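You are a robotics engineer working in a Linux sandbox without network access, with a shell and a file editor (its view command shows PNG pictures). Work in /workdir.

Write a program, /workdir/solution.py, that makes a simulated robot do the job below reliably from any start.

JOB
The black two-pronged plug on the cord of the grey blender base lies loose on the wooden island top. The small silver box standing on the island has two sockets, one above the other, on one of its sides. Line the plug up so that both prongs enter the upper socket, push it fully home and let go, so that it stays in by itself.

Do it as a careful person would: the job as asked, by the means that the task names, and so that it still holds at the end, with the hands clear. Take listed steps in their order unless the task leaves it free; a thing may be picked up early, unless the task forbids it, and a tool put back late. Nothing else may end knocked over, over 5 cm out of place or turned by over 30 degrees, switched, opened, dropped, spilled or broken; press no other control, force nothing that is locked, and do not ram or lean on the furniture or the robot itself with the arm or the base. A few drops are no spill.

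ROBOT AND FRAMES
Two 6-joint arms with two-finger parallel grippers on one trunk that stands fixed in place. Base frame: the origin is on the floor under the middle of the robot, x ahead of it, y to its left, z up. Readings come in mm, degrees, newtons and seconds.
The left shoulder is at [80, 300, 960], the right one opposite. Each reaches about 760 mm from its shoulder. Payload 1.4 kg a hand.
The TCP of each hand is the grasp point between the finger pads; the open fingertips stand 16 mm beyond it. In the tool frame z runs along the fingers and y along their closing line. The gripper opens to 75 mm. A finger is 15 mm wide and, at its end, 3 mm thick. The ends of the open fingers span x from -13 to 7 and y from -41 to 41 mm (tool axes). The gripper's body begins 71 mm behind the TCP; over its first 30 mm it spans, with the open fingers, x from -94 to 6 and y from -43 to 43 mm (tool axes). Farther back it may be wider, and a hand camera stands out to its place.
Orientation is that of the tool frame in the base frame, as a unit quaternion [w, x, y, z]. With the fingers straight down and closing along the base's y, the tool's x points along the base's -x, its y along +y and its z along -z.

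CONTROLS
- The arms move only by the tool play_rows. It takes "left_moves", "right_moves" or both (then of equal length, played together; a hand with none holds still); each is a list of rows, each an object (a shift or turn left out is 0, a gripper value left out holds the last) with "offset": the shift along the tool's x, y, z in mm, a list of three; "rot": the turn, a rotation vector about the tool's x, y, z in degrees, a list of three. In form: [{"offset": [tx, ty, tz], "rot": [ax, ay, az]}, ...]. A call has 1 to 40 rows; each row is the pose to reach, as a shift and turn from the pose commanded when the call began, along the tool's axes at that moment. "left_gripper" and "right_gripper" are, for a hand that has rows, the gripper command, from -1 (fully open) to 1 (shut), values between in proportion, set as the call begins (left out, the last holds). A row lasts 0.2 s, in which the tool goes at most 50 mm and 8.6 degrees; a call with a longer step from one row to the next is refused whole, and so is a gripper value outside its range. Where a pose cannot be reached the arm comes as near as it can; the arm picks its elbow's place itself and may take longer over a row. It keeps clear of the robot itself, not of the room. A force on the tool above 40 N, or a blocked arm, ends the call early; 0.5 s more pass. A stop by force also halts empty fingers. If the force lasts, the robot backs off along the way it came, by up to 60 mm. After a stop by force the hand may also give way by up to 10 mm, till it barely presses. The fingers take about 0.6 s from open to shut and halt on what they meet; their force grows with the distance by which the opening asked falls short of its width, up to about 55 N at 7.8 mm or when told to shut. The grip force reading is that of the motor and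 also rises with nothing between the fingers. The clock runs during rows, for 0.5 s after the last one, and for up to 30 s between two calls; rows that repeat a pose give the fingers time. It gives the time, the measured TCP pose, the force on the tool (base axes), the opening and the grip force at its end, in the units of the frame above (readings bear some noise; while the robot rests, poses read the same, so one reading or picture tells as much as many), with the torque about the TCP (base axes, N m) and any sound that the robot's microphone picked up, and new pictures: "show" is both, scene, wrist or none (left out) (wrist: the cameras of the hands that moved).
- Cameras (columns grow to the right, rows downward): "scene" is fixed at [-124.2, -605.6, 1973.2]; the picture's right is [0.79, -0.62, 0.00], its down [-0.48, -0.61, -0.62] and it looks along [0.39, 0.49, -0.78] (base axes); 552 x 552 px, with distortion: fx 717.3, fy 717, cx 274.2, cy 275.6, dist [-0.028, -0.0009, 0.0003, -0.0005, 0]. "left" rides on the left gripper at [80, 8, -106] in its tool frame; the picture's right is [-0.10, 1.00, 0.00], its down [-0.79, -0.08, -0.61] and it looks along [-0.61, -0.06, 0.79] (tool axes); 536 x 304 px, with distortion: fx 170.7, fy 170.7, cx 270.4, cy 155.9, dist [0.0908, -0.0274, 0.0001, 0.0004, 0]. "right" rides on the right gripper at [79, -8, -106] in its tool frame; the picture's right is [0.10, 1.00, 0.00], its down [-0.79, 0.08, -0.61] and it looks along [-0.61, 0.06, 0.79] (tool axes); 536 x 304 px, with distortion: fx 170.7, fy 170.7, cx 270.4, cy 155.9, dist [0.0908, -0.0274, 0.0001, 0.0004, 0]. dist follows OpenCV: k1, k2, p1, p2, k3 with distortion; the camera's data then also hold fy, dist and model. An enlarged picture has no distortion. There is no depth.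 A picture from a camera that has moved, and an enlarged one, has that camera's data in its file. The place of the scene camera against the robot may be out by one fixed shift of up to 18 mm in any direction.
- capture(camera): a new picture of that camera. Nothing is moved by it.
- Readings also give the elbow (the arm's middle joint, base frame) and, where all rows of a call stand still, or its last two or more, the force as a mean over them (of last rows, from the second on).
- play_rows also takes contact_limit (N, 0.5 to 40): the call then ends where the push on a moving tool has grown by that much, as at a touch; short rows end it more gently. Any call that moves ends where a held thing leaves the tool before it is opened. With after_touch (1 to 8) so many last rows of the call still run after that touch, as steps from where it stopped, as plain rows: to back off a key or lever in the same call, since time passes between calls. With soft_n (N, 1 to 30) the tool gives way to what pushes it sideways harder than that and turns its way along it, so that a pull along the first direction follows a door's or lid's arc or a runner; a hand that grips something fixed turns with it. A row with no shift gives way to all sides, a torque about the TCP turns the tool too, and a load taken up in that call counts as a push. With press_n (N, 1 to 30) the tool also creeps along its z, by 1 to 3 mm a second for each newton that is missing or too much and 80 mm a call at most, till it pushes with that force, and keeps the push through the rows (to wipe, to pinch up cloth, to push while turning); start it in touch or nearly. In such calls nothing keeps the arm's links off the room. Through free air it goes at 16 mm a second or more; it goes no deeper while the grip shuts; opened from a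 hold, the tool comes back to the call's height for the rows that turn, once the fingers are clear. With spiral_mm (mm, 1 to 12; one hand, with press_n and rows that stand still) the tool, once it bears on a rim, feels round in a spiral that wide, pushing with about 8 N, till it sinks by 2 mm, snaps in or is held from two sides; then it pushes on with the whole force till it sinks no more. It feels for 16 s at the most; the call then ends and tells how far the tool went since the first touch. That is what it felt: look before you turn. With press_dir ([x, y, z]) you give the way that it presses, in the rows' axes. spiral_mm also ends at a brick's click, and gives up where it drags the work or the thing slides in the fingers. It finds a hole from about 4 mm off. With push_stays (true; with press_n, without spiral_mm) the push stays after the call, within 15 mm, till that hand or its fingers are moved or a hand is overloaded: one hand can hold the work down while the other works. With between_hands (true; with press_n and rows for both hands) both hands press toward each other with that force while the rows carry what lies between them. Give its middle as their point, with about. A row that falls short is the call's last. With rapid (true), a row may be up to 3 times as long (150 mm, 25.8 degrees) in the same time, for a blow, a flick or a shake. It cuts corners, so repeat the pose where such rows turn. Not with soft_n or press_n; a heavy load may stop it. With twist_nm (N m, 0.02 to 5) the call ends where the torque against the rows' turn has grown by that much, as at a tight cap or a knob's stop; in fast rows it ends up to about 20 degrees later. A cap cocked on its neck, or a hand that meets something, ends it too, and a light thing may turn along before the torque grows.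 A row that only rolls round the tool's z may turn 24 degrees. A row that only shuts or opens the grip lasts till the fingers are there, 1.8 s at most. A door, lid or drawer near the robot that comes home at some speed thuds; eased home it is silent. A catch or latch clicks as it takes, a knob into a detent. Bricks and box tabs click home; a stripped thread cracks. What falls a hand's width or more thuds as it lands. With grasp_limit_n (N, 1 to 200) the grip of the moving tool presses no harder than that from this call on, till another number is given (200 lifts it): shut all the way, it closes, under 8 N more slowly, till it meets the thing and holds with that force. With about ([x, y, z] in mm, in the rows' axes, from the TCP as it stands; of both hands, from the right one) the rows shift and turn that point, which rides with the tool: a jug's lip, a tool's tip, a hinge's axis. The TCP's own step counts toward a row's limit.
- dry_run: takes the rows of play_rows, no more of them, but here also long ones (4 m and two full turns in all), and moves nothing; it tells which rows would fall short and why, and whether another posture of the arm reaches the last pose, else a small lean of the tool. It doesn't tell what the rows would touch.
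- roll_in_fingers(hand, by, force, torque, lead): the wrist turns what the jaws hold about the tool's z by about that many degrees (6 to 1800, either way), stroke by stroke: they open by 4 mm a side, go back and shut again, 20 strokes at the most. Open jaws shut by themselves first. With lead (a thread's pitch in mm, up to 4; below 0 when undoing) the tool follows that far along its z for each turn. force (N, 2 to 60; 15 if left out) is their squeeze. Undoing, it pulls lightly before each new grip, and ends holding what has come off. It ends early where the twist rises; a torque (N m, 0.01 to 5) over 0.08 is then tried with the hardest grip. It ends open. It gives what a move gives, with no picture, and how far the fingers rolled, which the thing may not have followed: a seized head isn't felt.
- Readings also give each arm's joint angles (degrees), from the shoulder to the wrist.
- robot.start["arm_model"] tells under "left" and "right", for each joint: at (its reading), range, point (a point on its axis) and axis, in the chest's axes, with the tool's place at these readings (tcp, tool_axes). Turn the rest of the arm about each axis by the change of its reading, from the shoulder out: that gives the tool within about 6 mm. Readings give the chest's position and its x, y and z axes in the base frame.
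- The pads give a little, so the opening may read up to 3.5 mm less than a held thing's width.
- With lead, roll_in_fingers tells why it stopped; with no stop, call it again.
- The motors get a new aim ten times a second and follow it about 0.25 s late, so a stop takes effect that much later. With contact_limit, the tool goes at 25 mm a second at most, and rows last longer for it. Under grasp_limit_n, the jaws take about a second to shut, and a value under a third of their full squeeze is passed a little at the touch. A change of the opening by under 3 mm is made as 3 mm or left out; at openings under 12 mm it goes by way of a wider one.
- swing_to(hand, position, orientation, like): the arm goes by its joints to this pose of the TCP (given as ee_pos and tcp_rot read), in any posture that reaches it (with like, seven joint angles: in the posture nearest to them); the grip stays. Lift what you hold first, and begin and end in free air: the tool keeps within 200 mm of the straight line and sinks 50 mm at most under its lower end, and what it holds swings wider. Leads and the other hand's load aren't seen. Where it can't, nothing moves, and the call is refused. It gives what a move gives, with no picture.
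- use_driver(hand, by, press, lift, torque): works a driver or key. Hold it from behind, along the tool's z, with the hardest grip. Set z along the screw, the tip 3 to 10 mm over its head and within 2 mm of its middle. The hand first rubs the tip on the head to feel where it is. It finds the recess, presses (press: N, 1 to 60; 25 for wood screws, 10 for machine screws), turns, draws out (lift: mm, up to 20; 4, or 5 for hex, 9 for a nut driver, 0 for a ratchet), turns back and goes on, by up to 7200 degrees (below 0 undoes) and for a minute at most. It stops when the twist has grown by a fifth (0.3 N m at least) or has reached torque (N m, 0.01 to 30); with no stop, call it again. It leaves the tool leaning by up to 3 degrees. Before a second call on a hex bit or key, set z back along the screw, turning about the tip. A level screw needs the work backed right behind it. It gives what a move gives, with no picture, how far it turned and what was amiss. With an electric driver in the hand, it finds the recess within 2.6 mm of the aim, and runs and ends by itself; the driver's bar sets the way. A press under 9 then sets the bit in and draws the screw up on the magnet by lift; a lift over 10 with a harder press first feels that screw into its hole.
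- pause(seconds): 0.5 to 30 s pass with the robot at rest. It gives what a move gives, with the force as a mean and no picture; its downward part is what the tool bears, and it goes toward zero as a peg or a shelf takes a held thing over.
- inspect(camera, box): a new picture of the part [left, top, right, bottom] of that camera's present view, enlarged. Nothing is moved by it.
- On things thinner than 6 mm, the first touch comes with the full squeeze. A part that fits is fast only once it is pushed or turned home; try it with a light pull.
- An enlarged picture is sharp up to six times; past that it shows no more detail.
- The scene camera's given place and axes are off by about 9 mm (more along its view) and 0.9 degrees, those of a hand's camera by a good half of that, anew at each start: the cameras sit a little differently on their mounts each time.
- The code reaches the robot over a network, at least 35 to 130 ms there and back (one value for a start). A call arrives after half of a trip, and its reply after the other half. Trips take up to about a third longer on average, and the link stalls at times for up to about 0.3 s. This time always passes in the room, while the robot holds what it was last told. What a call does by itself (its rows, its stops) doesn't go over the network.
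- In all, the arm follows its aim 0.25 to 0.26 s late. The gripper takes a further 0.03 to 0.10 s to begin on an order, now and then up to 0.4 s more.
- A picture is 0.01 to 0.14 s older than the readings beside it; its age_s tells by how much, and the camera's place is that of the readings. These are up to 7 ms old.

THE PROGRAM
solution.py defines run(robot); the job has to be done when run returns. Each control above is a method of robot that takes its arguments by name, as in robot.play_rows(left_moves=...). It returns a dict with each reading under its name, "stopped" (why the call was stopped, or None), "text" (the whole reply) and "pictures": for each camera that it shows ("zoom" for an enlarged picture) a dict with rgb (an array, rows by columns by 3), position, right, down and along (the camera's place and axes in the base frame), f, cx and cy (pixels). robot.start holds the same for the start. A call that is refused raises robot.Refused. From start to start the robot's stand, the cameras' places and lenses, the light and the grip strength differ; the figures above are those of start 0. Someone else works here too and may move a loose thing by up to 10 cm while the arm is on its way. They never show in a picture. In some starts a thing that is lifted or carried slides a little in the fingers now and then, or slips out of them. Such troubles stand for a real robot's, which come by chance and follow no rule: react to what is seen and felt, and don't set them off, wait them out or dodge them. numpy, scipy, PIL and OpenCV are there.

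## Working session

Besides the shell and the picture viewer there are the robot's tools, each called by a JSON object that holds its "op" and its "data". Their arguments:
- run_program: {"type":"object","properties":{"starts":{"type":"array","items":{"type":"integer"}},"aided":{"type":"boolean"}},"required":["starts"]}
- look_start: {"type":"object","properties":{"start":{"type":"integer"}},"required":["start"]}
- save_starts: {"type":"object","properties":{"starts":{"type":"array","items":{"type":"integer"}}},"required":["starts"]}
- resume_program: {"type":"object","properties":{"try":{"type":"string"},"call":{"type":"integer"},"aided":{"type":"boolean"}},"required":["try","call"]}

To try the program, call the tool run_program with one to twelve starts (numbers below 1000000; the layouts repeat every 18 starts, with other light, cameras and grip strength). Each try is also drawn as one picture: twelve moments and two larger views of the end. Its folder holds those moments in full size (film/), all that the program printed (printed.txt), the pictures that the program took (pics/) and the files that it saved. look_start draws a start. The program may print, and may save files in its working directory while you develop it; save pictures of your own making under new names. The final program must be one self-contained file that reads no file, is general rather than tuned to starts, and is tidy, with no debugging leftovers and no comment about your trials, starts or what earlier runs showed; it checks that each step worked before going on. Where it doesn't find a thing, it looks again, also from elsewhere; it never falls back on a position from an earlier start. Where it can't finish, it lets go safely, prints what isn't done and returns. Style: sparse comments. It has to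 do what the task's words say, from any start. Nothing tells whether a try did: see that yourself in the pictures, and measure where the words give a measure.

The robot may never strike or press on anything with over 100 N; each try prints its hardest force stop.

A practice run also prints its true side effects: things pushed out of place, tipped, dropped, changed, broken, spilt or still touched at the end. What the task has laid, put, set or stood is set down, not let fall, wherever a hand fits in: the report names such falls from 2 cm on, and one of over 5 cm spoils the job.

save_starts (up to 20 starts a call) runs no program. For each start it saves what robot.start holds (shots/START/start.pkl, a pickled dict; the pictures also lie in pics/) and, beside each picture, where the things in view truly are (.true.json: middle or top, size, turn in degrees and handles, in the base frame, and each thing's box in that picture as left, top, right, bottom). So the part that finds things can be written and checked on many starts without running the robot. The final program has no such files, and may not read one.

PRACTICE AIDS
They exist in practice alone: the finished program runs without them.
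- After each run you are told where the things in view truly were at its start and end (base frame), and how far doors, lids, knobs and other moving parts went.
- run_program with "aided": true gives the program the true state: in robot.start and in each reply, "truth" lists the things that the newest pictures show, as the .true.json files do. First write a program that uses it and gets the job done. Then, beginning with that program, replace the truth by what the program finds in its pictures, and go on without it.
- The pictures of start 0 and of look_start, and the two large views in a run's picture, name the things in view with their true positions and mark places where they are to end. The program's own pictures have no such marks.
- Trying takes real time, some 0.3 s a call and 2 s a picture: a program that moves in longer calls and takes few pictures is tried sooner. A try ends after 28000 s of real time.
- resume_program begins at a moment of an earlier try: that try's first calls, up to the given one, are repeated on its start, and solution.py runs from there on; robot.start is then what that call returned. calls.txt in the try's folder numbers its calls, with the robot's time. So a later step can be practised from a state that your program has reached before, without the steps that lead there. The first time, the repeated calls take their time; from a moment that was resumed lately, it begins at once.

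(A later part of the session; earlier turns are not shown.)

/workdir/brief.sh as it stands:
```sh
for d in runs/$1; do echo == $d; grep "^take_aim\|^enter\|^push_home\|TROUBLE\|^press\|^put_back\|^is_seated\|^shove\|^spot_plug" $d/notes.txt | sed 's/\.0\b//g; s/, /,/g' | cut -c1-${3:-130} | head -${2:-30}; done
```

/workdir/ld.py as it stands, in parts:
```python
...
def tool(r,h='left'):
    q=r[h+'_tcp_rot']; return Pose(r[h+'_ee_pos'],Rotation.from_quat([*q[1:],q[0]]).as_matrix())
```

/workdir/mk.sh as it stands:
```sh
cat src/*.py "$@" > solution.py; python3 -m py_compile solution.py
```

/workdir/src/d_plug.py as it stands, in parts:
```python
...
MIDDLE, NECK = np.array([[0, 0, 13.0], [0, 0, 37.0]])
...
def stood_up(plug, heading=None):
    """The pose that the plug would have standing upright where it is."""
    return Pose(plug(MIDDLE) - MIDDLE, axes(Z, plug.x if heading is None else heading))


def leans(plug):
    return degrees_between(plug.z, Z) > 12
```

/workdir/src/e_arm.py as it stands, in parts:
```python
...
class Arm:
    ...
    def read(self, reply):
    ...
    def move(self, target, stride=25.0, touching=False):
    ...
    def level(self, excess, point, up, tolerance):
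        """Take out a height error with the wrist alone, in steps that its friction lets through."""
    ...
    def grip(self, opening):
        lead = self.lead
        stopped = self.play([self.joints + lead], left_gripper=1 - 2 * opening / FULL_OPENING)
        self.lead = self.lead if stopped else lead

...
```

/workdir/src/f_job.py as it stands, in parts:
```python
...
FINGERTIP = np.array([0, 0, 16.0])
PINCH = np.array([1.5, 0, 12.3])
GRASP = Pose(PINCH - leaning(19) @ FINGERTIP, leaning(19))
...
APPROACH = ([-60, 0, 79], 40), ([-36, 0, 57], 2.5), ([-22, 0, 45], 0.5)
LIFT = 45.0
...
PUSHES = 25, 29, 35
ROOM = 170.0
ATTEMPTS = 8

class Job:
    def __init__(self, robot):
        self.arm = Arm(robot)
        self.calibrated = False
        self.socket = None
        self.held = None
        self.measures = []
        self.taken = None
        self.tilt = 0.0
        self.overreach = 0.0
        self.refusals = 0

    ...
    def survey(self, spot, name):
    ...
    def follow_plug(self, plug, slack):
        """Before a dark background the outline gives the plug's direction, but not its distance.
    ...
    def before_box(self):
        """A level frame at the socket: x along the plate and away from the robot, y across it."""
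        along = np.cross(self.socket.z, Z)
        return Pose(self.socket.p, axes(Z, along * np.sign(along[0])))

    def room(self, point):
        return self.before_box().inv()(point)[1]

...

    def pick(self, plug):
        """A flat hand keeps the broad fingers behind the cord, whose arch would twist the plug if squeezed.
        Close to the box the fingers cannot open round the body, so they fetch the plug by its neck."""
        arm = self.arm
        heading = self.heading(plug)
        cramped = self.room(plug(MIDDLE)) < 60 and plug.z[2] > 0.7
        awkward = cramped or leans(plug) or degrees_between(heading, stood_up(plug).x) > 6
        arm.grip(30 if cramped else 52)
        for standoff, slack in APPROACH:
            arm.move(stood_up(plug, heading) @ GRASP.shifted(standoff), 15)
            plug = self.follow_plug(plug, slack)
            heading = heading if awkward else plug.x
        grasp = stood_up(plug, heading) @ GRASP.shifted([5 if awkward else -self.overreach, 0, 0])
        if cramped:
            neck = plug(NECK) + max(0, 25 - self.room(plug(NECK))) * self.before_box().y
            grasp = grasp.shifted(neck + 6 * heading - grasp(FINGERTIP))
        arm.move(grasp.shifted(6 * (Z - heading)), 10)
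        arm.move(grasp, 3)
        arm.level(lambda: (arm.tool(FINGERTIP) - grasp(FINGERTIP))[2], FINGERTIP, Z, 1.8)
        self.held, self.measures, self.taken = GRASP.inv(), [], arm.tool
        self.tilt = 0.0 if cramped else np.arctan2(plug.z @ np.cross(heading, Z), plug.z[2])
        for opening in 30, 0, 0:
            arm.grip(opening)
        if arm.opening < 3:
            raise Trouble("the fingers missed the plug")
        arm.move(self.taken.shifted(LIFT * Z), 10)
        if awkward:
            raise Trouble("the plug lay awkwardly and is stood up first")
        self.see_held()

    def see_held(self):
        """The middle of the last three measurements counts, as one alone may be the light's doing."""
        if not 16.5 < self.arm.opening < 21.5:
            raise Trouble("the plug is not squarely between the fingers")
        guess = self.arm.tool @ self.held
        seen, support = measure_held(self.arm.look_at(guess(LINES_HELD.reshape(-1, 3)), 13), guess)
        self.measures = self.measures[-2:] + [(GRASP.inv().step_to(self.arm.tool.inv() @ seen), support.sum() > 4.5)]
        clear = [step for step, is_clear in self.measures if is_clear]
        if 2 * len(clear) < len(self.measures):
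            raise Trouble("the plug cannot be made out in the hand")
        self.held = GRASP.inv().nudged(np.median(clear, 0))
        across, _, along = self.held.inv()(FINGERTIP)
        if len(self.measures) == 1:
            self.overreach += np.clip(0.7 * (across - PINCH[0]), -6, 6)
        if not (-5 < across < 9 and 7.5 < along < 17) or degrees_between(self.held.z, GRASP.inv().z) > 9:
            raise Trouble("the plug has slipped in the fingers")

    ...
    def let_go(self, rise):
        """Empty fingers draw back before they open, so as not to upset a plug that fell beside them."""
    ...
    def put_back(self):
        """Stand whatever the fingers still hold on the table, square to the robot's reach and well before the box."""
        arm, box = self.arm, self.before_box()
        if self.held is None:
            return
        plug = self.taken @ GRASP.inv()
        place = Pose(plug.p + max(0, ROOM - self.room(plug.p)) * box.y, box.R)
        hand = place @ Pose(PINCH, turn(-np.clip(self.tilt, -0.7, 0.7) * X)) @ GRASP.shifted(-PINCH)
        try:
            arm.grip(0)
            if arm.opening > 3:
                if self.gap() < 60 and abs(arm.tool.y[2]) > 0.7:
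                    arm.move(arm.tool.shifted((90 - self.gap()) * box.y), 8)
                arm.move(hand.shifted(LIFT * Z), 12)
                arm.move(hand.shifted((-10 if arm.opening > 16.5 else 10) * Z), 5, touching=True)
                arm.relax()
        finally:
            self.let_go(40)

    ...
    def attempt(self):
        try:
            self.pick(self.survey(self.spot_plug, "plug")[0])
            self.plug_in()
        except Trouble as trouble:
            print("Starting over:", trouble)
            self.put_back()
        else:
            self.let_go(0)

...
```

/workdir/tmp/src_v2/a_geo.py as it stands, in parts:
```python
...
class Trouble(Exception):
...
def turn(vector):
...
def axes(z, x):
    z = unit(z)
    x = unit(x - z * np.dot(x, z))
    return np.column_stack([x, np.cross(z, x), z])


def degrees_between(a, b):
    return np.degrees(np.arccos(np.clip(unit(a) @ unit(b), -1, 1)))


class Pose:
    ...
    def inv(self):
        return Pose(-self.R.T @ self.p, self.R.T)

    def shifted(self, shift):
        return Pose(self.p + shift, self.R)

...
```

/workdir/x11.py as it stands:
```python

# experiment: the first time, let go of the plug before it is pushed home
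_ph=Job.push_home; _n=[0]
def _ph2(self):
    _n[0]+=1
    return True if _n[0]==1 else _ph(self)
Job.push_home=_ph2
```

```bash
cd /workdir && for s in 21 23; do echo == $s; awk '/^is_seated/{n++} n>=1' runs/038_start$s/notes.txt | grep "TROUBLE\|^spot_plug\|^follow_plug\|^grip\|^move" | sed 's/\.0\b//g; s/, /,/g; s/ F .*//; s/err \[[^]]*\] //; s/ None//' | cut -c1-90 | head -$((s==21?62:30)); done
```

```text
== 21
move [390.7,190.3,1050.3] [502,-18,915,-160,71]
spot_plug [496.1,-43.3,922.5,-73.6,-9.5,16.1] 0.83
grip 52 51.5 [502,-18,915,-160,71]
move [422.1,-5.4,1010.5] [502,-18,915,-160,71]
follow_plug [502.1,-45.2,913.5,-73.1,-4.6,12] 0.77 [502,-18,915,-160,71]
move [452.6,-13.9,978.5] [502,-18,915,-160,71]
follow_plug [507,-40.3,913.2,-71.7,-9.7,16.1] 0.72 [502,-18,915,-160,71]
move [470.1,-16.7,969.5] [510,-27,913,-179,78]
follow_plug [504.2,-46.9,914,-78.5,3.8,1.4] 0.63 [510,-27,913,-179,78]
move [496,-32.8,940.3] [512,-50,911,161,102]
move [500.3,-33.5,937.1] [512,-51,911,159,97]
grip 30 30.2 [511,-52,910,155,92]
grip 0 0 [503,-48,912,-178,104]
grip 0 0 [502,-48,912,-178,104]
grip 0 0 [502,-48,912,-178,105]
move [422.5,-3.3,973] [487,-27,910,169,90]
grip 75 74.9 [487,-27,910,169,90]
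move [391.1,189.8,1048.3] [487,-27,910,169,90]
move [389.6,189.7,1050.6] [487,-27,910,169,90]
spot_plug [469.9,-50.1,926.8,-92.8,9.7,-9] 0.87
grip 52 51.8 [487,-27,910,169,90]
move [406.1,-2.7,1010.8] [487,-27,910,169,90]
follow_plug [480.9,-56.3,914.7,-91,8.8,-10.6] 0.93 [487,-27,910,169,90]
move [439,-18.4,973.5] [487,-27,910,169,90]
follow_plug [485.5,-53.5,913.2,-90.3,19.1,-12.7] 0.72 [487,-27,910,169,90]
move [458.9,-25.1,963.3] [487,-27,910,169,90]
follow_plug [486.7,-52.7,914.5,-91.2,18.5,-16.2] 0.65 [487,-27,910,169,90]
move [478.8,-35.3,927] [488,-27,910,170,90]
move [485.5,-38.2,924.8] [490,-28,910,164,90]
grip 30 30.6 [487,-31,911,167,101]
grip 0 27 [486,-31,911,160,98]
grip 0 27 [486,-31,911,160,98]
move [481.8,-34.1,948.2] [481,-26,934,160,97]
grip 0 27 [481,-26,934,160,97]
move [490.4,80.4,964.5] [484,89,960,-180,59]
move [494,85.4,923.5] [487,94,919,-178,58]
grip 32 32.4 [492,101,912,122,85]
grip 75 74.9 [492,101,912,122,85]
move [419.1,74.1,985.6] [492,101,912,122,85]
grip 75 74.9 [492,101,912,122,85]
move [388.5,190.2,1050.3] [492,101,912,122,85]
move [388.8,190.6,1049.8] [492,101,912,122,85]
spot_plug [459.8,86.1,925.6,-80.3,43.8,-49.6] 0.78
grip 52 51.8 [492,101,912,122,85]
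move [412.5,138,1010.7] [492,101,912,122,85]
follow_plug [475,85.2,917.3,-77.5,43.2,-53.9] 0.71 [492,101,912,122,85]
move [445.3,120.1,977.6] [492,101,912,122,85]
follow_plug [476.6,87.4,914.3,-77.5,43.2,-53.9] 0.45 [492,101,912,122,85]
move [459.7,114.3,965.5] [492,101,912,122,85]
follow_plug [477.4,87.5,915.4,-78.2,35.3,-36.9] 0.74 [492,101,912,122,85]
move [475.3,105.4,927.6] [492,101,912,122,85]
move [483.7,101,925.6] [495,99,911,117,89]
grip 30 37.4 [495,100,911,117,90]
grip 0 37.4 [495,100,911,117,90]
grip 0 37.4 [495,100,911,117,90]
move [480.1,103.8,963.2] [492,101,951,117,90]
grip 0 37.4 [492,101,951,117,90]
move [480.9,88.8,966.8] [488,96,964,153,54]
move [482.2,89.4,923.2] [490,97,921,154,54]
grip 32 37.8 [490,98,922,155,53]
grip 75 74.9 [497,102,913,123,85]
move [408.9,74.6,987.5] [497,102,913,123,85]
== 23
move [389.9,190.2,1049.8] [559,-18,915,-148,72]
spot_plug [546.1,-10.8,913.3,105.7,30.6,18.1] 0.73
grip 52 52 [559,-18,915,-148,72]
move [477.2,-25.3,994] [559,-18,915,-148,72]
follow_plug [562.6,-12.4,912.9,104.4,33,24] 0.64 [559,-18,915,-148,72]
move [519.9,-22.1,970] [561,-18,915,-152,73]
follow_plug [562,-9.2,915,105.8,26.7,15.8] 0.61 [561,-18,915,-152,73]
move [531.8,-22,961.2] [567,-32,913,-171,82]
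follow_plug [562.5,-23.6,910.7,97.3,11.2,-1.8] 0.63 [567,-32,913,-171,82]
move TROUBLE a move was stopped (stopped in row 6 (left hand): the force on the tool passe
move [400,192.2,1048.2] [551,-3,917,-160,66]
move [389.3,189.4,1048.6] [551,-3,917,-160,66]
spot_plug [551.8,-24.6,903.6,-65,-9.5,17.4] 0.82
grip 52 52 [551,-3,917,-160,66]
move [476.7,-0.9,991.5] [551,-3,917,-160,66]
follow_plug [560,-19.4,906.4,-64.8,-12.4,16.9] 0.72 [551,-3,917,-160,66]
move [507.3,0.5,974.5] [551,-3,917,-160,66]
follow_plug [563,-16.7,906.3,-63.5,-11.9,19.8] 0.76 [551,-3,917,-160,66]
move [523.2,-0.5,964.1] [557,-16,914,-180,76]
follow_plug [558.8,-29.8,907,-63.5,-11.9,19.8] 0.6 [557,-16,914,-180,76]
move [542.1,-19.9,934.5] [559,-47,911,166,102]
move [551.1,-19.9,930.4] [557,-47,911,164,101]
grip 30 29.9 [556,-48,911,162,102]
grip 0 0 [554,-49,911,158,102]
grip 0 0 [554,-49,911,158,102]
grip 0 0 [554,-49,911,158,102]
move [470.8,-3.4,970.8] [549,-46,912,-178,90]
grip 75 74.8 [549,-46,912,-178,90]
move [388.9,188.9,1050.5] [549,-46,912,-178,90]
move [390.4,190.5,1051.1] [549,-46,912,-178,90]
```

```bash
cd /workdir && python3 - <<'EOF'
p='src/f_job.py'; s=open(p).read()
def rep(a,b):
    global s
    assert a in s,a
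    s=s.replace(a,b)
rep("        self.tilt = 0.0\n","")
rep('''        place = Pose(plug.p + max(0, ROOM - self.room(plug.p)) * box.y, box.R)
        hand = place @ Pose(PINCH, turn(-np.clip(self.tilt, -0.7, 0.7) * X)) @ GRASP.shifted(-PINCH)
''','''        hand = Pose(plug.p + max(0, ROOM - self.room(plug.p)) * box.y, box.R) @ GRASP
''')
a=s.index('    def pick(self, plug):'); b=s.index('    def see_held(self):')
s=s[:a]+'''    def close_in(self, plug, opening, heading=None):
        """Come up to the plug in stages, looking anew from each."""
        self.arm.grip(opening)
        for standoff, slack in APPROACH:
            self.arm.move(stood_up(plug, heading) @ GRASP.shifted(standoff), 15)
            plug = self.follow_plug(plug, slack)
        return plug

    def reach_down(self, tip, heading):
        """A flat hand keeps the broad fingers behind the cord, whose arch would twist the plug if squeezed."""
        arm = self.arm
        hand = Pose(tip, axes(Z, heading)) @ GRASP.shifted(-PINCH)
        arm.move(hand.shifted(6 * (Z - heading)), 10)
        arm.move(hand, 3)
        arm.level(lambda: (arm.tool(FINGERTIP) - tip)[2], FINGERTIP, Z, 1.8)

    def take(self, tip, heading):
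        arm = self.arm
        self.reach_down(tip, heading)
        self.held, self.measures, self.taken = GRASP.inv(), [], arm.tool
        for opening in 30, 0, 0:
            arm.grip(opening)
        if arm.opening < 3:
            raise Trouble("the fingers missed the plug")
        arm.move(self.taken.shifted(LIFT * Z), 10)

    def clear_of_box(self, point):
        return point + max(0, 25 - self.room(point)) * self.before_box().y

    def rearrange(self, plug, heading):
        """Bring an awkward plug into the open. One that fell over is swept by its foot, till the cord rights it.
        Close to the box the fingers cannot open round the body, so they fetch it by the neck."""
        out = self.before_box().y
        if plug.z @ out > 0.55:
            plug = self.close_in(plug, 0, heading)
            self.reach_down(self.clear_of_box(plug(MIDDLE) - 28 * out + 8 * heading), heading)
            self.arm.move(self.arm.tool.shifted((125 - self.room(self.arm.tool(FINGERTIP))) * out), 5, touching=True)
            self.let_go(20)
        elif self.room(plug.p) < CRAMPED:
            self.take(self.clear_of_box(self.close_in(plug, 30, heading)(NECK)) + 6 * heading, heading)
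        else:
            self.take(self.close_in(plug, 60, heading)(MIDDLE) + 6 * heading, heading)
        self.put_back()

    def pick(self):
        for _ in range(4):
            plug, _ = self.survey(self.spot_plug, "plug")
            heading = self.heading(plug)
            if self.room(plug.p) > CRAMPED and not leans(plug) and degrees_between(heading, stood_up(plug).x) < 6:
                plug = stood_up(self.close_in(plug, 52))
                self.take(plug(PINCH - self.overreach * X), plug.x)
                return self.see_held()
            self.rearrange(plug, heading)
        raise Trouble("the plug does not stand where it can be taken")

'''+s[b:]
rep('''            self.pick(self.survey(self.spot_plug, "plug")[0])
''','''            self.pick()
''')
rep("ROOM = 170.0\n","CRAMPED, ROOM = 60.0, 170.0\n")
open(p,'w').write(s)
EOF
sh mk.sh dev.py x11.py
```

```text
(no output)
```

{"op": "run_program", "data": {"starts": [21,22,23], "aided": true}}

```text
start 21: the program ran to its end; ended at 172 s after 145 calls; force stops 0; side effects: none; picture: runs/039_start21/film.png
truly, at the start (base frame, mm): blender plug middle [500.0, 100.0, 918.0], turned -179.0 degrees; island outlet upper socket middle [490.0, -76.0, 998.0], turned -180.0 degrees; wind-up timer middle [529.0, 372.0, 942.0], turned 20.0 degrees; timer dial middle [539.0, 345.0, 944.0], turned to 0.0 degrees (shut 0.0, open 300.0); thing middle [490.0, -130.0, 965.0], turned -180.0 degrees; blender cord middle [557.0, 57.0, 949.0]; blender speed dial middle [680.0, 243.0, 985.0], turned to 0.0 degrees (shut 0.0, open 120.0); blender middle [680.0, 150.0, 975.0], turned -180.0 degrees; blender drive middle [680.0, 150.0, 1046.0], turned to -0.0 degrees (shut 0.0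, open 180.0); boiled potato middle [748.0, 334.0, 926.0]; mashing bowl middle [750.0, 330.0, 936.0], turned 180.0 degrees
truly, at the end (base frame, mm): blender plug middle [490.0, -55.0, 989.0], turned 180.0 degrees; island outlet upper socket middle [490.0, -76.0, 998.0], turned -180.0 degrees; timer dial middle [539.0, 345.0, 944.0], turned to 0.0 degrees (shut 0.0, open 300.0); wind-up timer middle [529.0, 372.0, 942.0], turned 20.0 degrees; blender cord middle [566.0, 13.0, 972.0]; thing middle [490.0, -130.0, 965.0], turned -180.0 degrees; blender drive middle [680.0, 150.0, 1046.0], turned to -0.0 degrees (shut 0.0, open 180.0); blender speed dial middle [680.0, 243.0, 985.0], turned to 0.0 degrees (shut 0.0, open 120.0); blender middle [680.0, 150.0, 975.0], turned -180.0 degrees; mashing bowl middle [750.0, 330.0, 936.0], turned 180.0 degrees; boiled potato middle [748.0, 334.0, 926.0]; kitchen scale middle [720.0, -50.0, 909.0], turned 0.0 degrees
truly, parts that move: timer dial turns from 0 (shut) to 300 (open) degrees: 0 at the start, 0 to 0 on the way, 0 at the end; blender speed dial turns from 0 (shut) to 120 (open) degrees: 0 at the start, 0 to 0 on the way, 0 at the end; blender drive turns from 0 (shut) to 180 (open) degrees: -0 at the start, -0 to -0 on the way, -0 at the end; kitchen scale tare button slides from 0 (shut) to 2 (open) mm: -0 at the start, -0 to -0 on the way, -0 at the end

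start 22: the program ran to its end; ended at 172 s after 144 calls; force stops 0; side effects: none; picture: runs/039_start22/film.png
truly, at the start (base frame, mm): blender plug middle [600.0, 100.0, 918.0], turned -179.0 degrees; island outlet upper socket middle [590.0, -76.0, 998.0], turned -180.0 degrees; wind-up timer middle [629.0, 372.0, 942.0], turned 20.0 degrees; timer dial middle [639.0, 345.0, 944.0], turned to 0.0 degrees (shut 0.0, open 300.0); thing middle [590.0, -130.0, 965.0], turned -180.0 degrees; blender cord middle [657.0, 57.0, 949.0]; blender speed dial middle [780.0, 243.0, 985.0], turned to 0.0 degrees (shut 0.0, open 120.0); blender middle [780.0, 150.0, 975.0], turned -180.0 degrees; blender drive middle [780.0, 150.0, 1046.0], turned to -0.0 degrees (shut 0.0, open 180.0)
truly, at the end (base frame, mm): blender plug middle [590.0, -55.0, 989.0], turned 180.0 degrees; island outlet upper socket middle [590.0, -76.0, 998.0], turned -180.0 degrees; thing middle [590.0, -130.0, 965.0], turned -180.0 degrees; timer dial middle [639.0, 345.0, 944.0], turned to 0.0 degrees (shut 0.0, open 300.0); wind-up timer middle [629.0, 372.0, 942.0], turned 20.0 degrees; blender cord middle [667.0, 11.0, 971.0]; blender drive middle [780.0, 150.0, 1046.0], turned to 0.0 degrees (shut 0.0, open 180.0); blender middle [780.0, 150.0, 975.0], turned 180.0 degrees; blender speed dial middle [780.0, 243.0, 985.0], turned to 0.0 degrees (shut 0.0, open 120.0)
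truly, parts that move: timer dial turns from 0 (shut) to 300 (open) degrees: 0 at the start, 0 to 0 on the way, 0 at the end; blender speed dial turns from 0 (shut) to 120 (open) degrees: 0 at the start, 0 to 0 on the way, 0 at the end; blender drive turns from 0 (shut) to 180 (open) degrees: -0 at the start, -0 to -0 on the way, 0 at the end; kitchen scale tare button slides from 0 (shut) to 2 (open) mm: -0 at the start, -0 to -0 on the way, -0 at the end

start 23: the program ran to its end; ended at 174 s after 146 calls; force stops 0; side effects: none; picture: runs/039_start23/film.png
truly, at the start (base frame, mm): blender plug middle [550.0, 100.0, 918.0], turned -179.0 degrees; island outlet upper socket middle [540.0, -76.0, 998.0], turned -180.0 degrees; wind-up timer middle [579.0, 372.0, 942.0], turned 20.0 degrees; timer dial middle [589.0, 345.0, 944.0], turned to 0.0 degrees (shut 0.0, open 300.0); thing middle [540.0, -130.0, 965.0], turned -180.0 degrees; blender cord middle [607.0, 57.0, 949.0]; blender speed dial middle [730.0, 243.0, 985.0], turned to 0.0 degrees (shut 0.0, open 120.0); blender middle [730.0, 150.0, 975.0], turned -180.0 degrees; blender drive middle [730.0, 150.0, 1046.0], turned to -0.0 degrees (shut 0.0, open 180.0); mashing bowl middle [800.0, 330.0, 936.0], turned 180.0 degrees; kitchen scale middle [770.0, -50.0, 909.0], turned 0.0 degrees
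truly, at the end (base frame, mm): blender plug middle [540.0, -55.0, 989.0], turned 180.0 degrees; island outlet upper socket middle [540.0, -76.0, 998.0], turned -180.0 degrees; thing middle [540.0, -130.0, 965.0], turned -180.0 degrees; timer dial middle [589.0, 345.0, 944.0], turned to 0.0 degrees (shut 0.0, open 300.0); wind-up timer middle [579.0, 372.0, 942.0], turned 20.0 degrees; blender cord middle [616.0, 12.0, 972.0]; blender drive middle [730.0, 150.0, 1046.0], turned to -0.0 degrees (shut 0.0, open 180.0); blender speed dial middle [730.0, 243.0, 985.0], turned to 0.0 degrees (shut 0.0, open 120.0); blender middle [730.0, 150.0, 975.0], turned -180.0 degrees; kitchen scale middle [770.0, -50.0, 909.0], turned 0.0 degrees
truly, parts that move: timer dial turns from 0 (shut) to 300 (open) degrees: 0 at the start, 0 to 0 on the way, 0 at the end; blender speed dial turns from 0 (shut) to 120 (open) degrees: 0 at the start, 0 to 0 on the way, 0 at the end; blender drive turns from 0 (shut) to 180 (open) degrees: -0 at the start, -0 to -0 on the way, -0 at the end; kitchen scale tare button slides from 0 (shut) to 2 (open) mm: -0 at the start, -0 to -0 on the way, -0 at the end
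```

```bash
cd /workdir && for s in 21 22 23; do echo == $s; grep "TROUBLE\|^let_go\|^is_seated" runs/039_start$s/notes.txt | sed 's/\.0\b//g; s/, /,/g' | tr '\n' ' '; echo; done; sh mk.sh dev.py
```

```text
== 21
let_go [479,-10,918,-136,0] is_seated False let_go [485,51,919,-173,3] let_go [490,-55,989,180,90] is_seated True 
== 22
let_go [602,-14,916,-157,70] is_seated False let_go [602,64,920,168,11] let_go [590,-55,989,180,90] is_seated True 
== 23
let_go [531,-8,918,-140,2] is_seated False let_go [539,77,918,177,1] let_go [540,-55,989,180,90] is_seated True 
```

{"op": "run_program", "data": {"starts": [17,25,26,27,28,29,30,31,32,33,34,35], "aided": true}}

```text
start 17: the program ran to its end; ended at 76 s after 68 calls; force stops 0; side effects: none; picture: runs/040_start17/film.png
truly, at the start (base frame, mm): blender plug middle [550.0, 100.0, 918.0], turned -179.0 degrees; island outlet upper socket middle [540.0, -76.0, 998.0], turned -180.0 degrees; wind-up timer middle [579.0, 372.0, 942.0], turned 20.0 degrees; timer dial middle [589.0, 345.0, 944.0], turned to 0.0 degrees (shut 0.0, open 300.0); thing middle [540.0, -130.0, 965.0], turned -180.0 degrees; blender cord middle [607.0, 57.0, 949.0]; blender middle [730.0, 150.0, 975.0], turned -180.0 degrees; blender drive middle [730.0, 150.0, 1046.0], turned to -0.0 degrees (shut 0.0, open 180.0); mashing bowl middle [800.0, 330.0, 936.0], turned 180.0 degrees
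truly, at the end (base frame, mm): blender plug middle [540.0, -55.0, 989.0], turned 180.0 degrees; island outlet upper socket middle [540.0, -76.0, 998.0], turned -180.0 degrees; thing middle [540.0, -130.0, 965.0], turned -180.0 degrees; timer dial middle [589.0, 345.0, 944.0], turned to 0.0 degrees (shut 0.0, open 300.0); wind-up timer middle [579.0, 372.0, 942.0], turned 20.0 degrees; blender cord middle [615.0, 14.0, 971.0]; blender drive middle [730.0, 150.0, 1046.0], turned to -0.0 degrees (shut 0.0, open 180.0); blender speed dial middle [730.0, 243.0, 985.0], turned to 0.0 degrees (shut 0.0, open 120.0); blender middle [730.0, 150.0, 975.0], turned -180.0 degrees; mashing bowl middle [800.0, 330.0, 936.0], turned 180.0 degrees
truly, parts that move: timer dial turns from 0 (shut) to 300 (open) degrees: 0 at the start, 0 to 0 on the way, 0 at the end; blender drive turns from 0 (shut) to 180 (open) degrees: -0 at the start, -0 to -0 on the way, -0 at the end; blender speed dial turns from 0 (shut) to 120 (open) degrees: 0 at the start, 0 to 0 on the way, 0 at the end; kitchen scale tare button slides from 0 (shut) to 2 (open) mm: -0 at the start, -0 to -0 on the way, -0 at the end

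start 25: the program ran to its end; ended at 74 s after 69 calls; force stops 0; side effects: none; picture: runs/040_start25/film.png
truly, at the start (base frame, mm): blender plug middle [600.0, 100.0, 918.0], turned -179.0 degrees; island outlet upper socket middle [590.0, -76.0, 998.0], turned -180.0 degrees; wind-up timer middle [629.0, 372.0, 942.0], turned 20.0 degrees; timer dial middle [639.0, 345.0, 944.0], turned to 0.0 degrees (shut 0.0, open 300.0); thing middle [590.0, -130.0, 965.0], turned -180.0 degrees; blender cord middle [657.0, 57.0, 949.0]; blender speed dial middle [780.0, 243.0, 985.0], turned to 0.0 degrees (shut 0.0, open 120.0); blender middle [780.0, 150.0, 975.0], turned -180.0 degrees; blender drive middle [780.0, 150.0, 1046.0], turned to -0.0 degrees (shut 0.0, open 180.0)
truly, at the end (base frame, mm): blender plug middle [590.0, -55.0, 989.0], turned 180.0 degrees; island outlet upper socket middle [590.0, -76.0, 998.0], turned -180.0 degrees; thing middle [590.0, -130.0, 965.0], turned -180.0 degrees; timer dial middle [639.0, 345.0, 944.0], turned to 0.0 degrees (shut 0.0, open 300.0); wind-up timer middle [629.0, 372.0, 942.0], turned 20.0 degrees; blender cord middle [666.0, 13.0, 972.0]; blender drive middle [780.0, 150.0, 1046.0], turned to -0.0 degrees (shut 0.0, open 180.0); blender speed dial middle [780.0, 243.0, 985.0], turned to 0.0 degrees (shut 0.0, open 120.0); blender middle [780.0, 150.0, 975.0], turned -180.0 degrees
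truly, parts that move: timer dial turns from 0 (shut) to 300 (open) degrees: 0 at the start, 0 to 0 on the way, 0 at the end; blender speed dial turns from 0 (shut) to 120 (open) degrees: 0 at the start, 0 to 0 on the way, 0 at the end; blender drive turns from 0 (shut) to 180 (open) degrees: -0 at the start, -0 to -0 on the way, -0 at the end; kitchen scale tare button slides from 0 (shut) to 2 (open) mm: -0 at the start, -0 to -0 on the way, -0 at the end

start 26: the program ran to its end; ended at 71 s after 63 calls; force stops 0; side effects: none; picture: runs/040_start26/film.png
truly, at the start (base frame, mm): blender plug middle [550.0, 100.0, 918.0], turned -179.0 degrees; island outlet upper socket middle [540.0, -76.0, 998.0], turned -180.0 degrees; wind-up timer middle [579.0, 372.0, 942.0], turned 20.0 degrees; timer dial middle [589.0, 345.0, 944.0], turned to 0.0 degrees (shut 0.0, open 300.0); thing middle [540.0, -130.0, 965.0], turned -180.0 degrees; blender cord middle [607.0, 57.0, 949.0]; blender middle [730.0, 150.0, 975.0], turned -180.0 degrees; blender drive middle [730.0, 150.0, 1046.0], turned to -0.0 degrees (shut 0.0, open 180.0); mashing bowl middle [800.0, 330.0, 936.0], turned 180.0 degrees; kitchen scale middle [770.0, -50.0, 909.0], turned 0.0 degrees
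truly, at the end (base frame, mm): blender plug middle [540.0, -55.0, 989.0], turned 180.0 degrees; island outlet upper socket middle [540.0, -76.0, 998.0], turned -180.0 degrees; thing middle [540.0, -130.0, 965.0], turned -180.0 degrees; timer dial middle [589.0, 345.0, 944.0], turned to 0.0 degrees (shut 0.0, open 300.0); wind-up timer middle [579.0, 372.0, 942.0], turned 20.0 degrees; blender cord middle [616.0, 14.0, 972.0]; blender drive middle [730.0, 150.0, 1046.0], turned to -0.0 degrees (shut 0.0, open 180.0); blender speed dial middle [730.0, 243.0, 985.0], turned to 0.0 degrees (shut 0.0, open 120.0); blender middle [730.0, 150.0, 975.0], turned -180.0 degrees; kitchen scale middle [770.0, -50.0, 909.0], turned 0.0 degrees
truly, parts that move: timer dial turns from 0 (shut) to 300 (open) degrees: 0 at the start, 0 to 0 on the way, 0 at the end; blender drive turns from 0 (shut) to 180 (open) degrees: -0 at the start, -0 to -0 on the way, -0 at the end; blender speed dial turns from 0 (shut) to 120 (open) degrees: 0 at the start, 0 to 0 on the way, 0 at the end; kitchen scale tare button slides from 0 (shut) to 2 (open) mm: -0 at the start, -0 to -0 on the way, -0 at the end

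start 27: the program ran to its end; ended at 69 s after 64 calls; force stops 0; side effects: none; picture: runs/040_start27/film.png
truly, at the start (base frame, mm): blender plug middle [500.0, 100.0, 918.0], turned -179.0 degrees; island outlet upper socket middle [490.0, -76.0, 998.0], turned -180.0 degrees; wind-up timer middle [529.0, 372.0, 942.0], turned 20.0 degrees; timer dial middle [539.0, 345.0, 944.0], turned to 0.0 degrees (shut 0.0, open 300.0); thing middle [490.0, -130.0, 965.0], turned -180.0 degrees; blender cord middle [557.0, 57.0, 949.0]; blender middle [680.0, 150.0, 975.0], turned -180.0 degrees; blender drive middle [680.0, 150.0, 1046.0], turned to -0.0 degrees (shut 0.0, open 180.0); mashing bowl middle [750.0, 330.0, 936.0], turned 180.0 degrees
truly, at the end (base frame, mm): blender plug middle [490.0, -55.0, 989.0], turned 180.0 degrees; island outlet upper socket middle [490.0, -76.0, 998.0], turned -180.0 degrees; timer dial middle [539.0, 345.0, 944.0], turned to 0.0 degrees (shut 0.0, open 300.0); wind-up timer middle [529.0, 372.0, 942.0], turned 20.0 degrees; blender cord middle [565.0, 15.0, 972.0]; thing middle [490.0, -130.0, 965.0], turned -180.0 degrees; blender drive middle [680.0, 150.0, 1046.0], turned to -0.0 degrees (shut 0.0, open 180.0); blender speed dial middle [680.0, 243.0, 985.0], turned to 0.0 degrees (shut 0.0, open 120.0); blender middle [680.0, 150.0, 975.0], turned -180.0 degrees; mashing bowl middle [750.0, 330.0, 936.0], turned 180.0 degrees; kitchen scale middle [720.0, -50.0, 909.0], turned 0.0 degrees
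truly, parts that move: timer dial turns from 0 (shut) to 300 (open) degrees: 0 at the start, 0 to 0 on the way, 0 at the end; blender drive turns from 0 (shut) to 180 (open) degrees: -0 at the start, -0 to -0 on the way, -0 at the end; blender speed dial turns from 0 (shut) to 120 (open) degrees: 0 at the start, 0 to 0 on the way, 0 at the end; kitchen scale tare button slides from 0 (shut) to 2 (open) mm: -0 at the start, -0 to -0 on the way, -0 at the end

start 28: the program ran to its end; ended at 104 s after 96 calls; force stops 0; side effects: none; picture: runs/040_start28/film.png
truly, at the start (base frame, mm): blender plug middle [600.0, 100.0, 918.0], turned -179.0 degrees; island outlet upper socket middle [590.0, -76.0, 998.0], turned -180.0 degrees; wind-up timer middle [629.0, 372.0, 942.0], turned 20.0 degrees; timer dial middle [639.0, 345.0, 944.0], turned to 0.0 degrees (shut 0.0, open 300.0); thing middle [590.0, -130.0, 965.0], turned -180.0 degrees; blender cord middle [657.0, 57.0, 949.0]; blender speed dial middle [780.0, 243.0, 985.0], turned to 0.0 degrees (shut 0.0, open 120.0); blender middle [780.0, 150.0, 975.0], turned -180.0 degrees; blender drive middle [780.0, 150.0, 1046.0], turned to -0.0 degrees (shut 0.0, open 180.0)
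truly, at the end (base frame, mm): blender plug middle [590.0, -55.0, 989.0], turned 180.0 degrees; island outlet upper socket middle [590.0, -76.0, 998.0], turned -180.0 degrees; thing middle [590.0, -130.0, 965.0], turned -180.0 degrees; timer dial middle [639.0, 345.0, 944.0], turned to 0.0 degrees (shut 0.0, open 300.0); wind-up timer middle [629.0, 372.0, 942.0], turned 20.0 degrees; blender cord middle [667.0, 12.0, 972.0]; blender drive middle [780.0, 150.0, 1046.0], turned to 0.0 degrees (shut 0.0, open 180.0); blender middle [780.0, 150.0, 975.0], turned 180.0 degrees; blender speed dial middle [780.0, 243.0, 985.0], turned to 0.0 degrees (shut 0.0, open 120.0)
truly, parts that move: timer dial turns from 0 (shut) to 300 (open) degrees: 0 at the start, 0 to 0 on the way, 0 at the end; blender speed dial turns from 0 (shut) to 120 (open) degrees: 0 at the start, 0 to 0 on the way, 0 at the end; blender drive turns from 0 (shut) to 180 (open) degrees: -0 at the start, -0 to -0 on the way, 0 at the end; kitchen scale tare button slides from 0 (shut) to 2 (open) mm: -0 at the start, -0 to -0 on the way, -0 at the end
Starting over: the plug is not squarely between the fingers

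start 29: the program ran to its end; ended at 73 s after 67 calls; force stops 0; side effects: none; picture: runs/040_start29/film.png
truly, at the start (base frame, mm): blender plug middle [550.0, 100.0, 918.0], turned -179.0 degrees; island outlet upper socket middle [540.0, -76.0, 998.0], turned -180.0 degrees; wind-up timer middle [579.0, 372.0, 942.0], turned 20.0 degrees; timer dial middle [589.0, 345.0, 944.0], turned to 0.0 degrees (shut 0.0, open 300.0); thing middle [540.0, -130.0, 965.0], turned -180.0 degrees; blender cord middle [607.0, 57.0, 949.0]; blender speed dial middle [730.0, 243.0, 985.0], turned to 0.0 degrees (shut 0.0, open 120.0); blender middle [730.0, 150.0, 975.0], turned -180.0 degrees; blender drive middle [730.0, 150.0, 1046.0], turned to -0.0 degrees (shut 0.0, open 180.0); mashing bowl middle [800.0, 330.0, 936.0], turned 180.0 degrees
truly, at the end (base frame, mm): blender plug middle [540.0, -55.0, 989.0], turned 180.0 degrees; island outlet upper socket middle [540.0, -76.0, 998.0], turned -180.0 degrees; thing middle [540.0, -130.0, 965.0], turned -180.0 degrees; timer dial middle [589.0, 345.0, 944.0], turned to 0.0 degrees (shut 0.0, open 300.0); wind-up timer middle [579.0, 372.0, 942.0], turned 20.0 degrees; blender cord middle [616.0, 13.0, 972.0]; blender drive middle [730.0, 150.0, 1046.0], turned to -0.0 degrees (shut 0.0, open 180.0); blender speed dial middle [730.0, 243.0, 985.0], turned to 0.0 degrees (shut 0.0, open 120.0); blender middle [730.0, 150.0, 975.0], turned -180.0 degrees
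truly, parts that move: timer dial turns from 0 (shut) to 300 (open) degrees: 0 at the start, 0 to 0 on the way, 0 at the end; blender speed dial turns from 0 (shut) to 120 (open) degrees: 0 at the start, 0 to 0 on the way, 0 at the end; blender drive turns from 0 (shut) to 180 (open) degrees: -0 at the start, -0 to -0 on the way, -0 at the end; kitchen scale tare button slides from 0 (shut) to 2 (open) mm: -0 at the start, -0 to -0 on the way, -0 at the end

start 30: the program ran to its end; ended at 104 s after 91 calls; force stops 0; side effects: none; picture: runs/040_start30/film.png
truly, at the start (base frame, mm): blender plug middle [500.0, 100.0, 918.0], turned -179.0 degrees; island outlet upper socket middle [490.0, -76.0, 998.0], turned -180.0 degrees; wind-up timer middle [529.0, 372.0, 942.0], turned 20.0 degrees; timer dial middle [539.0, 345.0, 944.0], turned to 0.0 degrees (shut 0.0, open 300.0); thing middle [490.0, -130.0, 965.0], turned -180.0 degrees; blender cord middle [557.0, 57.0, 949.0]; blender middle [680.0, 150.0, 975.0], turned -180.0 degrees; blender drive middle [680.0, 150.0, 1046.0], turned to -0.0 degrees (shut 0.0, open 180.0); boiled potato middle [748.0, 334.0, 926.0]; mashing bowl middle [750.0, 330.0, 936.0], turned 180.0 degrees
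truly, at the end (base frame, mm): blender plug middle [490.0, -55.0, 989.0], turned 180.0 degrees; island outlet upper socket middle [490.0, -76.0, 998.0], turned -180.0 degrees; timer dial middle [539.0, 345.0, 944.0], turned to 0.0 degrees (shut 0.0, open 300.0); wind-up timer middle [529.0, 372.0, 942.0], turned 20.0 degrees; blender cord middle [565.0, 14.0, 971.0]; thing middle [490.0, -130.0, 965.0], turned -180.0 degrees; blender drive middle [680.0, 150.0, 1046.0], turned to -0.0 degrees (shut 0.0, open 180.0); blender speed dial middle [680.0, 243.0, 985.0], turned to 0.0 degrees (shut 0.0, open 120.0); blender middle [680.0, 150.0, 975.0], turned -180.0 degrees; mashing bowl middle [750.0, 330.0, 936.0], turned 180.0 degrees; boiled potato middle [748.0, 334.0, 926.0]; kitchen scale middle [720.0, -50.0, 909.0], turned 0.0 degrees
truly, parts that move: timer dial turns from 0 (shut) to 300 (open) degrees: 0 at the start, 0 to 0 on the way, 0 at the end; blender drive turns from 0 (shut) to 180 (open) degrees: -0 at the start, -0 to -0 on the way, -0 at the end; blender speed dial turns from 0 (shut) to 120 (open) degrees: 0 at the start, 0 to 0 on the way, 0 at the end; kitchen scale tare button slides from 0 (shut) to 2 (open) mm: -0 at the start, -0 to -0 on the way, -0 at the end
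Starting over: the fingers missed the plug

start 31: the program ran to its end; ended at 68 s after 65 calls; force stops 0; side effects: none; picture: runs/040_start31/film.png
truly, at the start (base frame, mm): blender plug middle [600.0, 100.0, 918.0], turned -179.0 degrees; island outlet upper socket middle [590.0, -76.0, 998.0], turned -180.0 degrees; wind-up timer middle [629.0, 372.0, 942.0], turned 20.0 degrees; timer dial middle [639.0, 345.0, 944.0], turned to 0.0 degrees (shut 0.0, open 300.0); thing middle [590.0, -130.0, 965.0], turned -180.0 degrees; blender cord middle [657.0, 57.0, 949.0]; blender speed dial middle [780.0, 243.0, 985.0], turned to 0.0 degrees (shut 0.0, open 120.0); blender middle [780.0, 150.0, 975.0], turned -180.0 degrees; blender drive middle [780.0, 150.0, 1046.0], turned to -0.0 degrees (shut 0.0, open 180.0)
truly, at the end (base frame, mm): blender plug middle [590.0, -55.0, 989.0], turned 180.0 degrees; island outlet upper socket middle [590.0, -76.0, 998.0], turned -180.0 degrees; thing middle [590.0, -130.0, 965.0], turned -180.0 degrees; timer dial middle [639.0, 345.0, 944.0], turned to 0.0 degrees (shut 0.0, open 300.0); wind-up timer middle [629.0, 372.0, 942.0], turned 20.0 degrees; blender cord middle [666.0, 13.0, 972.0]; blender drive middle [780.0, 150.0, 1046.0], turned to -0.0 degrees (shut 0.0, open 180.0); blender speed dial middle [780.0, 243.0, 985.0], turned to 0.0 degrees (shut 0.0, open 120.0); blender middle [780.0, 150.0, 975.0], turned -180.0 degrees
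truly, parts that move: timer dial turns from 0 (shut) to 300 (open) degrees: 0 at the start, 0 to 0 on the way, 0 at the end; blender speed dial turns from 0 (shut) to 120 (open) degrees: 0 at the start, 0 to 0 on the way, 0 at the end; blender drive turns from 0 (shut) to 180 (open) degrees: -0 at the start, -0 to -0 on the way, -0 at the end; kitchen scale tare button slides from 0 (shut) to 2 (open) mm: -0 at the start, -0 to -0 on the way, -0 at the end

start 32: the program ran to its end; ended at 74 s after 68 calls; force stops 0; side effects: none; picture: runs/040_start32/film.png
truly, at the start (base frame, mm): blender plug middle [550.0, 100.0, 918.0], turned -179.0 degrees; island outlet upper socket middle [540.0, -76.0, 998.0], turned -180.0 degrees; wind-up timer middle [579.0, 372.0, 942.0], turned 20.0 degrees; timer dial middle [589.0, 345.0, 944.0], turned to 0.0 degrees (shut 0.0, open 300.0); thing middle [540.0, -130.0, 965.0], turned -180.0 degrees; blender cord middle [607.0, 57.0, 949.0]; blender middle [730.0, 150.0, 975.0], turned -180.0 degrees; blender drive middle [730.0, 150.0, 1046.0], turned to -0.0 degrees (shut 0.0, open 180.0); boiled potato middle [798.0, 334.0, 926.0]; mashing bowl middle [800.0, 330.0, 936.0], turned 180.0 degrees
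truly, at the end (base frame, mm): blender plug middle [540.0, -55.0, 989.0], turned 180.0 degrees; island outlet upper socket middle [540.0, -76.0, 998.0], turned -180.0 degrees; thing middle [540.0, -130.0, 965.0], turned -180.0 degrees; timer dial middle [589.0, 345.0, 944.0], turned to 0.0 degrees (shut 0.0, open 300.0); wind-up timer middle [579.0, 372.0, 942.0], turned 20.0 degrees; blender cord middle [616.0, 13.0, 972.0]; blender drive middle [730.0, 150.0, 1046.0], turned to -0.0 degrees (shut 0.0, open 180.0); blender speed dial middle [730.0, 243.0, 985.0], turned to 0.0 degrees (shut 0.0, open 120.0); blender middle [730.0, 150.0, 975.0], turned -180.0 degrees; kitchen scale middle [770.0, -50.0, 909.0], turned 0.0 degrees
truly, parts that move: timer dial turns from 0 (shut) to 300 (open) degrees: 0 at the start, 0 to 0 on the way, 0 at the end; blender drive turns from 0 (shut) to 180 (open) degrees: -0 at the start, -0 to -0 on the way, -0 at the end; blender speed dial turns from 0 (shut) to 120 (open) degrees: 0 at the start, 0 to 0 on the way, 0 at the end; kitchen scale tare button slides from 0 (shut) to 2 (open) mm: -0 at the start, -0 to -0 on the way, -0 at the end

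start 33: the program ran to its end; ended at 87 s after 73 calls; force stops 0; side effects: none; picture: runs/040_start33/film.png
truly, at the start (base frame, mm): blender plug middle [600.0, 100.0, 918.0], turned -179.0 degrees; island outlet upper socket middle [590.0, -76.0, 998.0], turned -180.0 degrees; wind-up timer middle [629.0, 372.0, 942.0], turned 20.0 degrees; timer dial middle [639.0, 345.0, 944.0], turned to 0.0 degrees (shut 0.0, open 300.0); thing middle [590.0, -130.0, 965.0], turned -180.0 degrees; blender cord middle [657.0, 57.0, 949.0]; blender speed dial middle [780.0, 243.0, 985.0], turned to 0.0 degrees (shut 0.0, open 120.0); blender middle [780.0, 150.0, 975.0], turned -180.0 degrees; blender drive middle [780.0, 150.0, 1046.0], turned to -0.0 degrees (shut 0.0, open 180.0)
truly, at the end (base frame, mm): blender plug middle [590.0, -55.0, 989.0], turned 180.0 degrees; island outlet upper socket middle [590.0, -76.0, 998.0], turned -180.0 degrees; thing middle [590.0, -130.0, 965.0], turned -180.0 degrees; timer dial middle [639.0, 345.0, 944.0], turned to 0.0 degrees (shut 0.0, open 300.0); wind-up timer middle [629.0, 372.0, 942.0], turned 20.0 degrees; blender cord middle [666.0, 13.0, 972.0]; blender drive middle [780.0, 150.0, 1046.0], turned to -0.0 degrees (shut 0.0, open 180.0); blender speed dial middle [780.0, 243.0, 985.0], turned to 0.0 degrees (shut 0.0, open 120.0); blender middle [780.0, 150.0, 975.0], turned -180.0 degrees
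truly, parts that move: timer dial turns from 0 (shut) to 300 (open) degrees: 0 at the start, 0 to 0 on the way, 0 at the end; blender speed dial turns from 0 (shut) to 120 (open) degrees: 0 at the start, 0 to 0 on the way, 0 at the end; blender drive turns from 0 (shut) to 180 (open) degrees: -0 at the start, -0 to -0 on the way, -0 at the end; kitchen scale tare button slides from 0 (shut) to 2 (open) mm: -0 at the start, -0 to -0 on the way, -0 at the end

start 34: the program ran to its end; ended at 112 s after 97 calls; force stops 0; side effects: none; picture: runs/040_start34/film.png
truly, at the start (base frame, mm): blender plug middle [550.0, 100.0, 918.0], turned -179.0 degrees; island outlet upper socket middle [540.0, -76.0, 998.0], turned -180.0 degrees; wind-up timer middle [579.0, 372.0, 942.0], turned 20.0 degrees; timer dial middle [589.0, 345.0, 944.0], turned to 0.0 degrees (shut 0.0, open 300.0); thing middle [540.0, -130.0, 965.0], turned -180.0 degrees; blender cord middle [607.0, 57.0, 949.0]; blender speed dial middle [730.0, 243.0, 985.0], turned to 0.0 degrees (shut 0.0, open 120.0); blender middle [730.0, 150.0, 975.0], turned -180.0 degrees; lid drawer middle [765.0, 239.0, 759.0], slid to 0.0 (shut 0.0, open 330.0); blender drive middle [730.0, 150.0, 1046.0], turned to -0.0 degrees (shut 0.0, open 180.0); boiled potato middle [798.0, 334.0, 926.0]; mashing bowl middle [800.0, 330.0, 936.0], turned 180.0 degrees; kitchen scale middle [770.0, -50.0, 909.0], turned 0.0 degrees
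truly, at the end (base frame, mm): blender plug middle [540.0, -55.0, 989.0], turned 180.0 degrees; island outlet upper socket middle [540.0, -76.0, 998.0], turned -180.0 degrees; thing middle [540.0, -130.0, 965.0], turned -180.0 degrees; timer dial middle [589.0, 345.0, 944.0], turned to 0.0 degrees (shut 0.0, open 300.0); wind-up timer middle [579.0, 372.0, 942.0], turned 20.0 degrees; blender cord middle [615.0, 14.0, 971.0]; blender drive middle [730.0, 150.0, 1046.0], turned to -0.0 degrees (shut 0.0, open 180.0); blender speed dial middle [730.0, 243.0, 985.0], turned to 0.0 degrees (shut 0.0, open 120.0); blender middle [730.0, 150.0, 975.0], turned -180.0 degrees; kitchen scale middle [770.0, -50.0, 909.0], turned 0.0 degrees
truly, parts that move: timer dial turns from 0 (shut) to 300 (open) degrees: 0 at the start, 0 to 0 on the way, 0 at the end; blender speed dial turns from 0 (shut) to 120 (open) degrees: 0 at the start, 0 to 0 on the way, 0 at the end; lid drawer slides from 0 (shut) to 330 (open) mm: 0 at the start, 0 to 0 on the way, 0 at the end; blender drive turns from 0 (shut) to 180 (open) degrees: -0 at the start, -0 to -0 on the way, -0 at the end; kitchen scale tare button slides from 0 (shut) to 2 (open) mm: -0 at the start, -0 to -0 on the way, -0 at the end
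Starting over: the plug has slipped in the fingers

start 35: the program ran to its end; ended at 87 s after 77 calls; force stops 0; side effects: none; picture: runs/040_start35/film.png
truly, at the start (base frame, mm): blender plug middle [550.0, 100.0, 918.0], turned -179.0 degrees; island outlet upper socket middle [540.0, -76.0, 998.0], turned -180.0 degrees; wind-up timer middle [579.0, 372.0, 942.0], turned 20.0 degrees; timer dial middle [589.0, 345.0, 944.0], turned to 0.0 degrees (shut 0.0, open 300.0); thing middle [540.0, -130.0, 965.0], turned -180.0 degrees; blender cord middle [607.0, 57.0, 949.0]; blender speed dial middle [730.0, 243.0, 985.0], turned to 0.0 degrees (shut 0.0, open 120.0); blender middle [730.0, 150.0, 975.0], turned -180.0 degrees; blender drive middle [730.0, 150.0, 1046.0], turned to -0.0 degrees (shut 0.0, open 180.0); boiled potato middle [798.0, 334.0, 926.0]; mashing bowl middle [800.0, 330.0, 936.0], turned 180.0 degrees; kitchen scale middle [770.0, -50.0, 909.0], turned 0.0 degrees
truly, at the end (base frame, mm): blender plug middle [540.0, -55.0, 989.0], turned 180.0 degrees; island outlet upper socket middle [540.0, -76.0, 998.0], turned -180.0 degrees; thing middle [540.0, -130.0, 965.0], turned -180.0 degrees; timer dial middle [589.0, 345.0, 944.0], turned to 0.0 degrees (shut 0.0, open 300.0); wind-up timer middle [579.0, 372.0, 942.0], turned 20.0 degrees; blender cord middle [615.0, 14.0, 971.0]; blender drive middle [730.0, 150.0, 1046.0], turned to -0.0 degrees (shut 0.0, open 180.0); blender speed dial middle [730.0, 243.0, 985.0], turned to 0.0 degrees (shut 0.0, open 120.0); blender middle [730.0, 150.0, 975.0], turned -180.0 degrees; kitchen scale middle [770.0, -50.0, 909.0], turned 0.0 degrees; mashing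 bowl middle [800.0, 330.0, 936.0], turned 180.0 degrees
truly, parts that move: timer dial turns from 0 (shut) to 300 (open) degrees: 0 at the start, 0 to 0 on the way, 0 at the end; blender speed dial turns from 0 (shut) to 120 (open) degrees: 0 at the start, 0 to 0 on the way, 0 at the end; blender drive turns from 0 (shut) to 180 (open) degrees: -0 at the start, -0 to -0 on the way, -0 at the end; kitchen scale tare button slides from 0 (shut) to 2 (open) mm: -0 at the start, -0 to -0 on the way, -0 at the end
```

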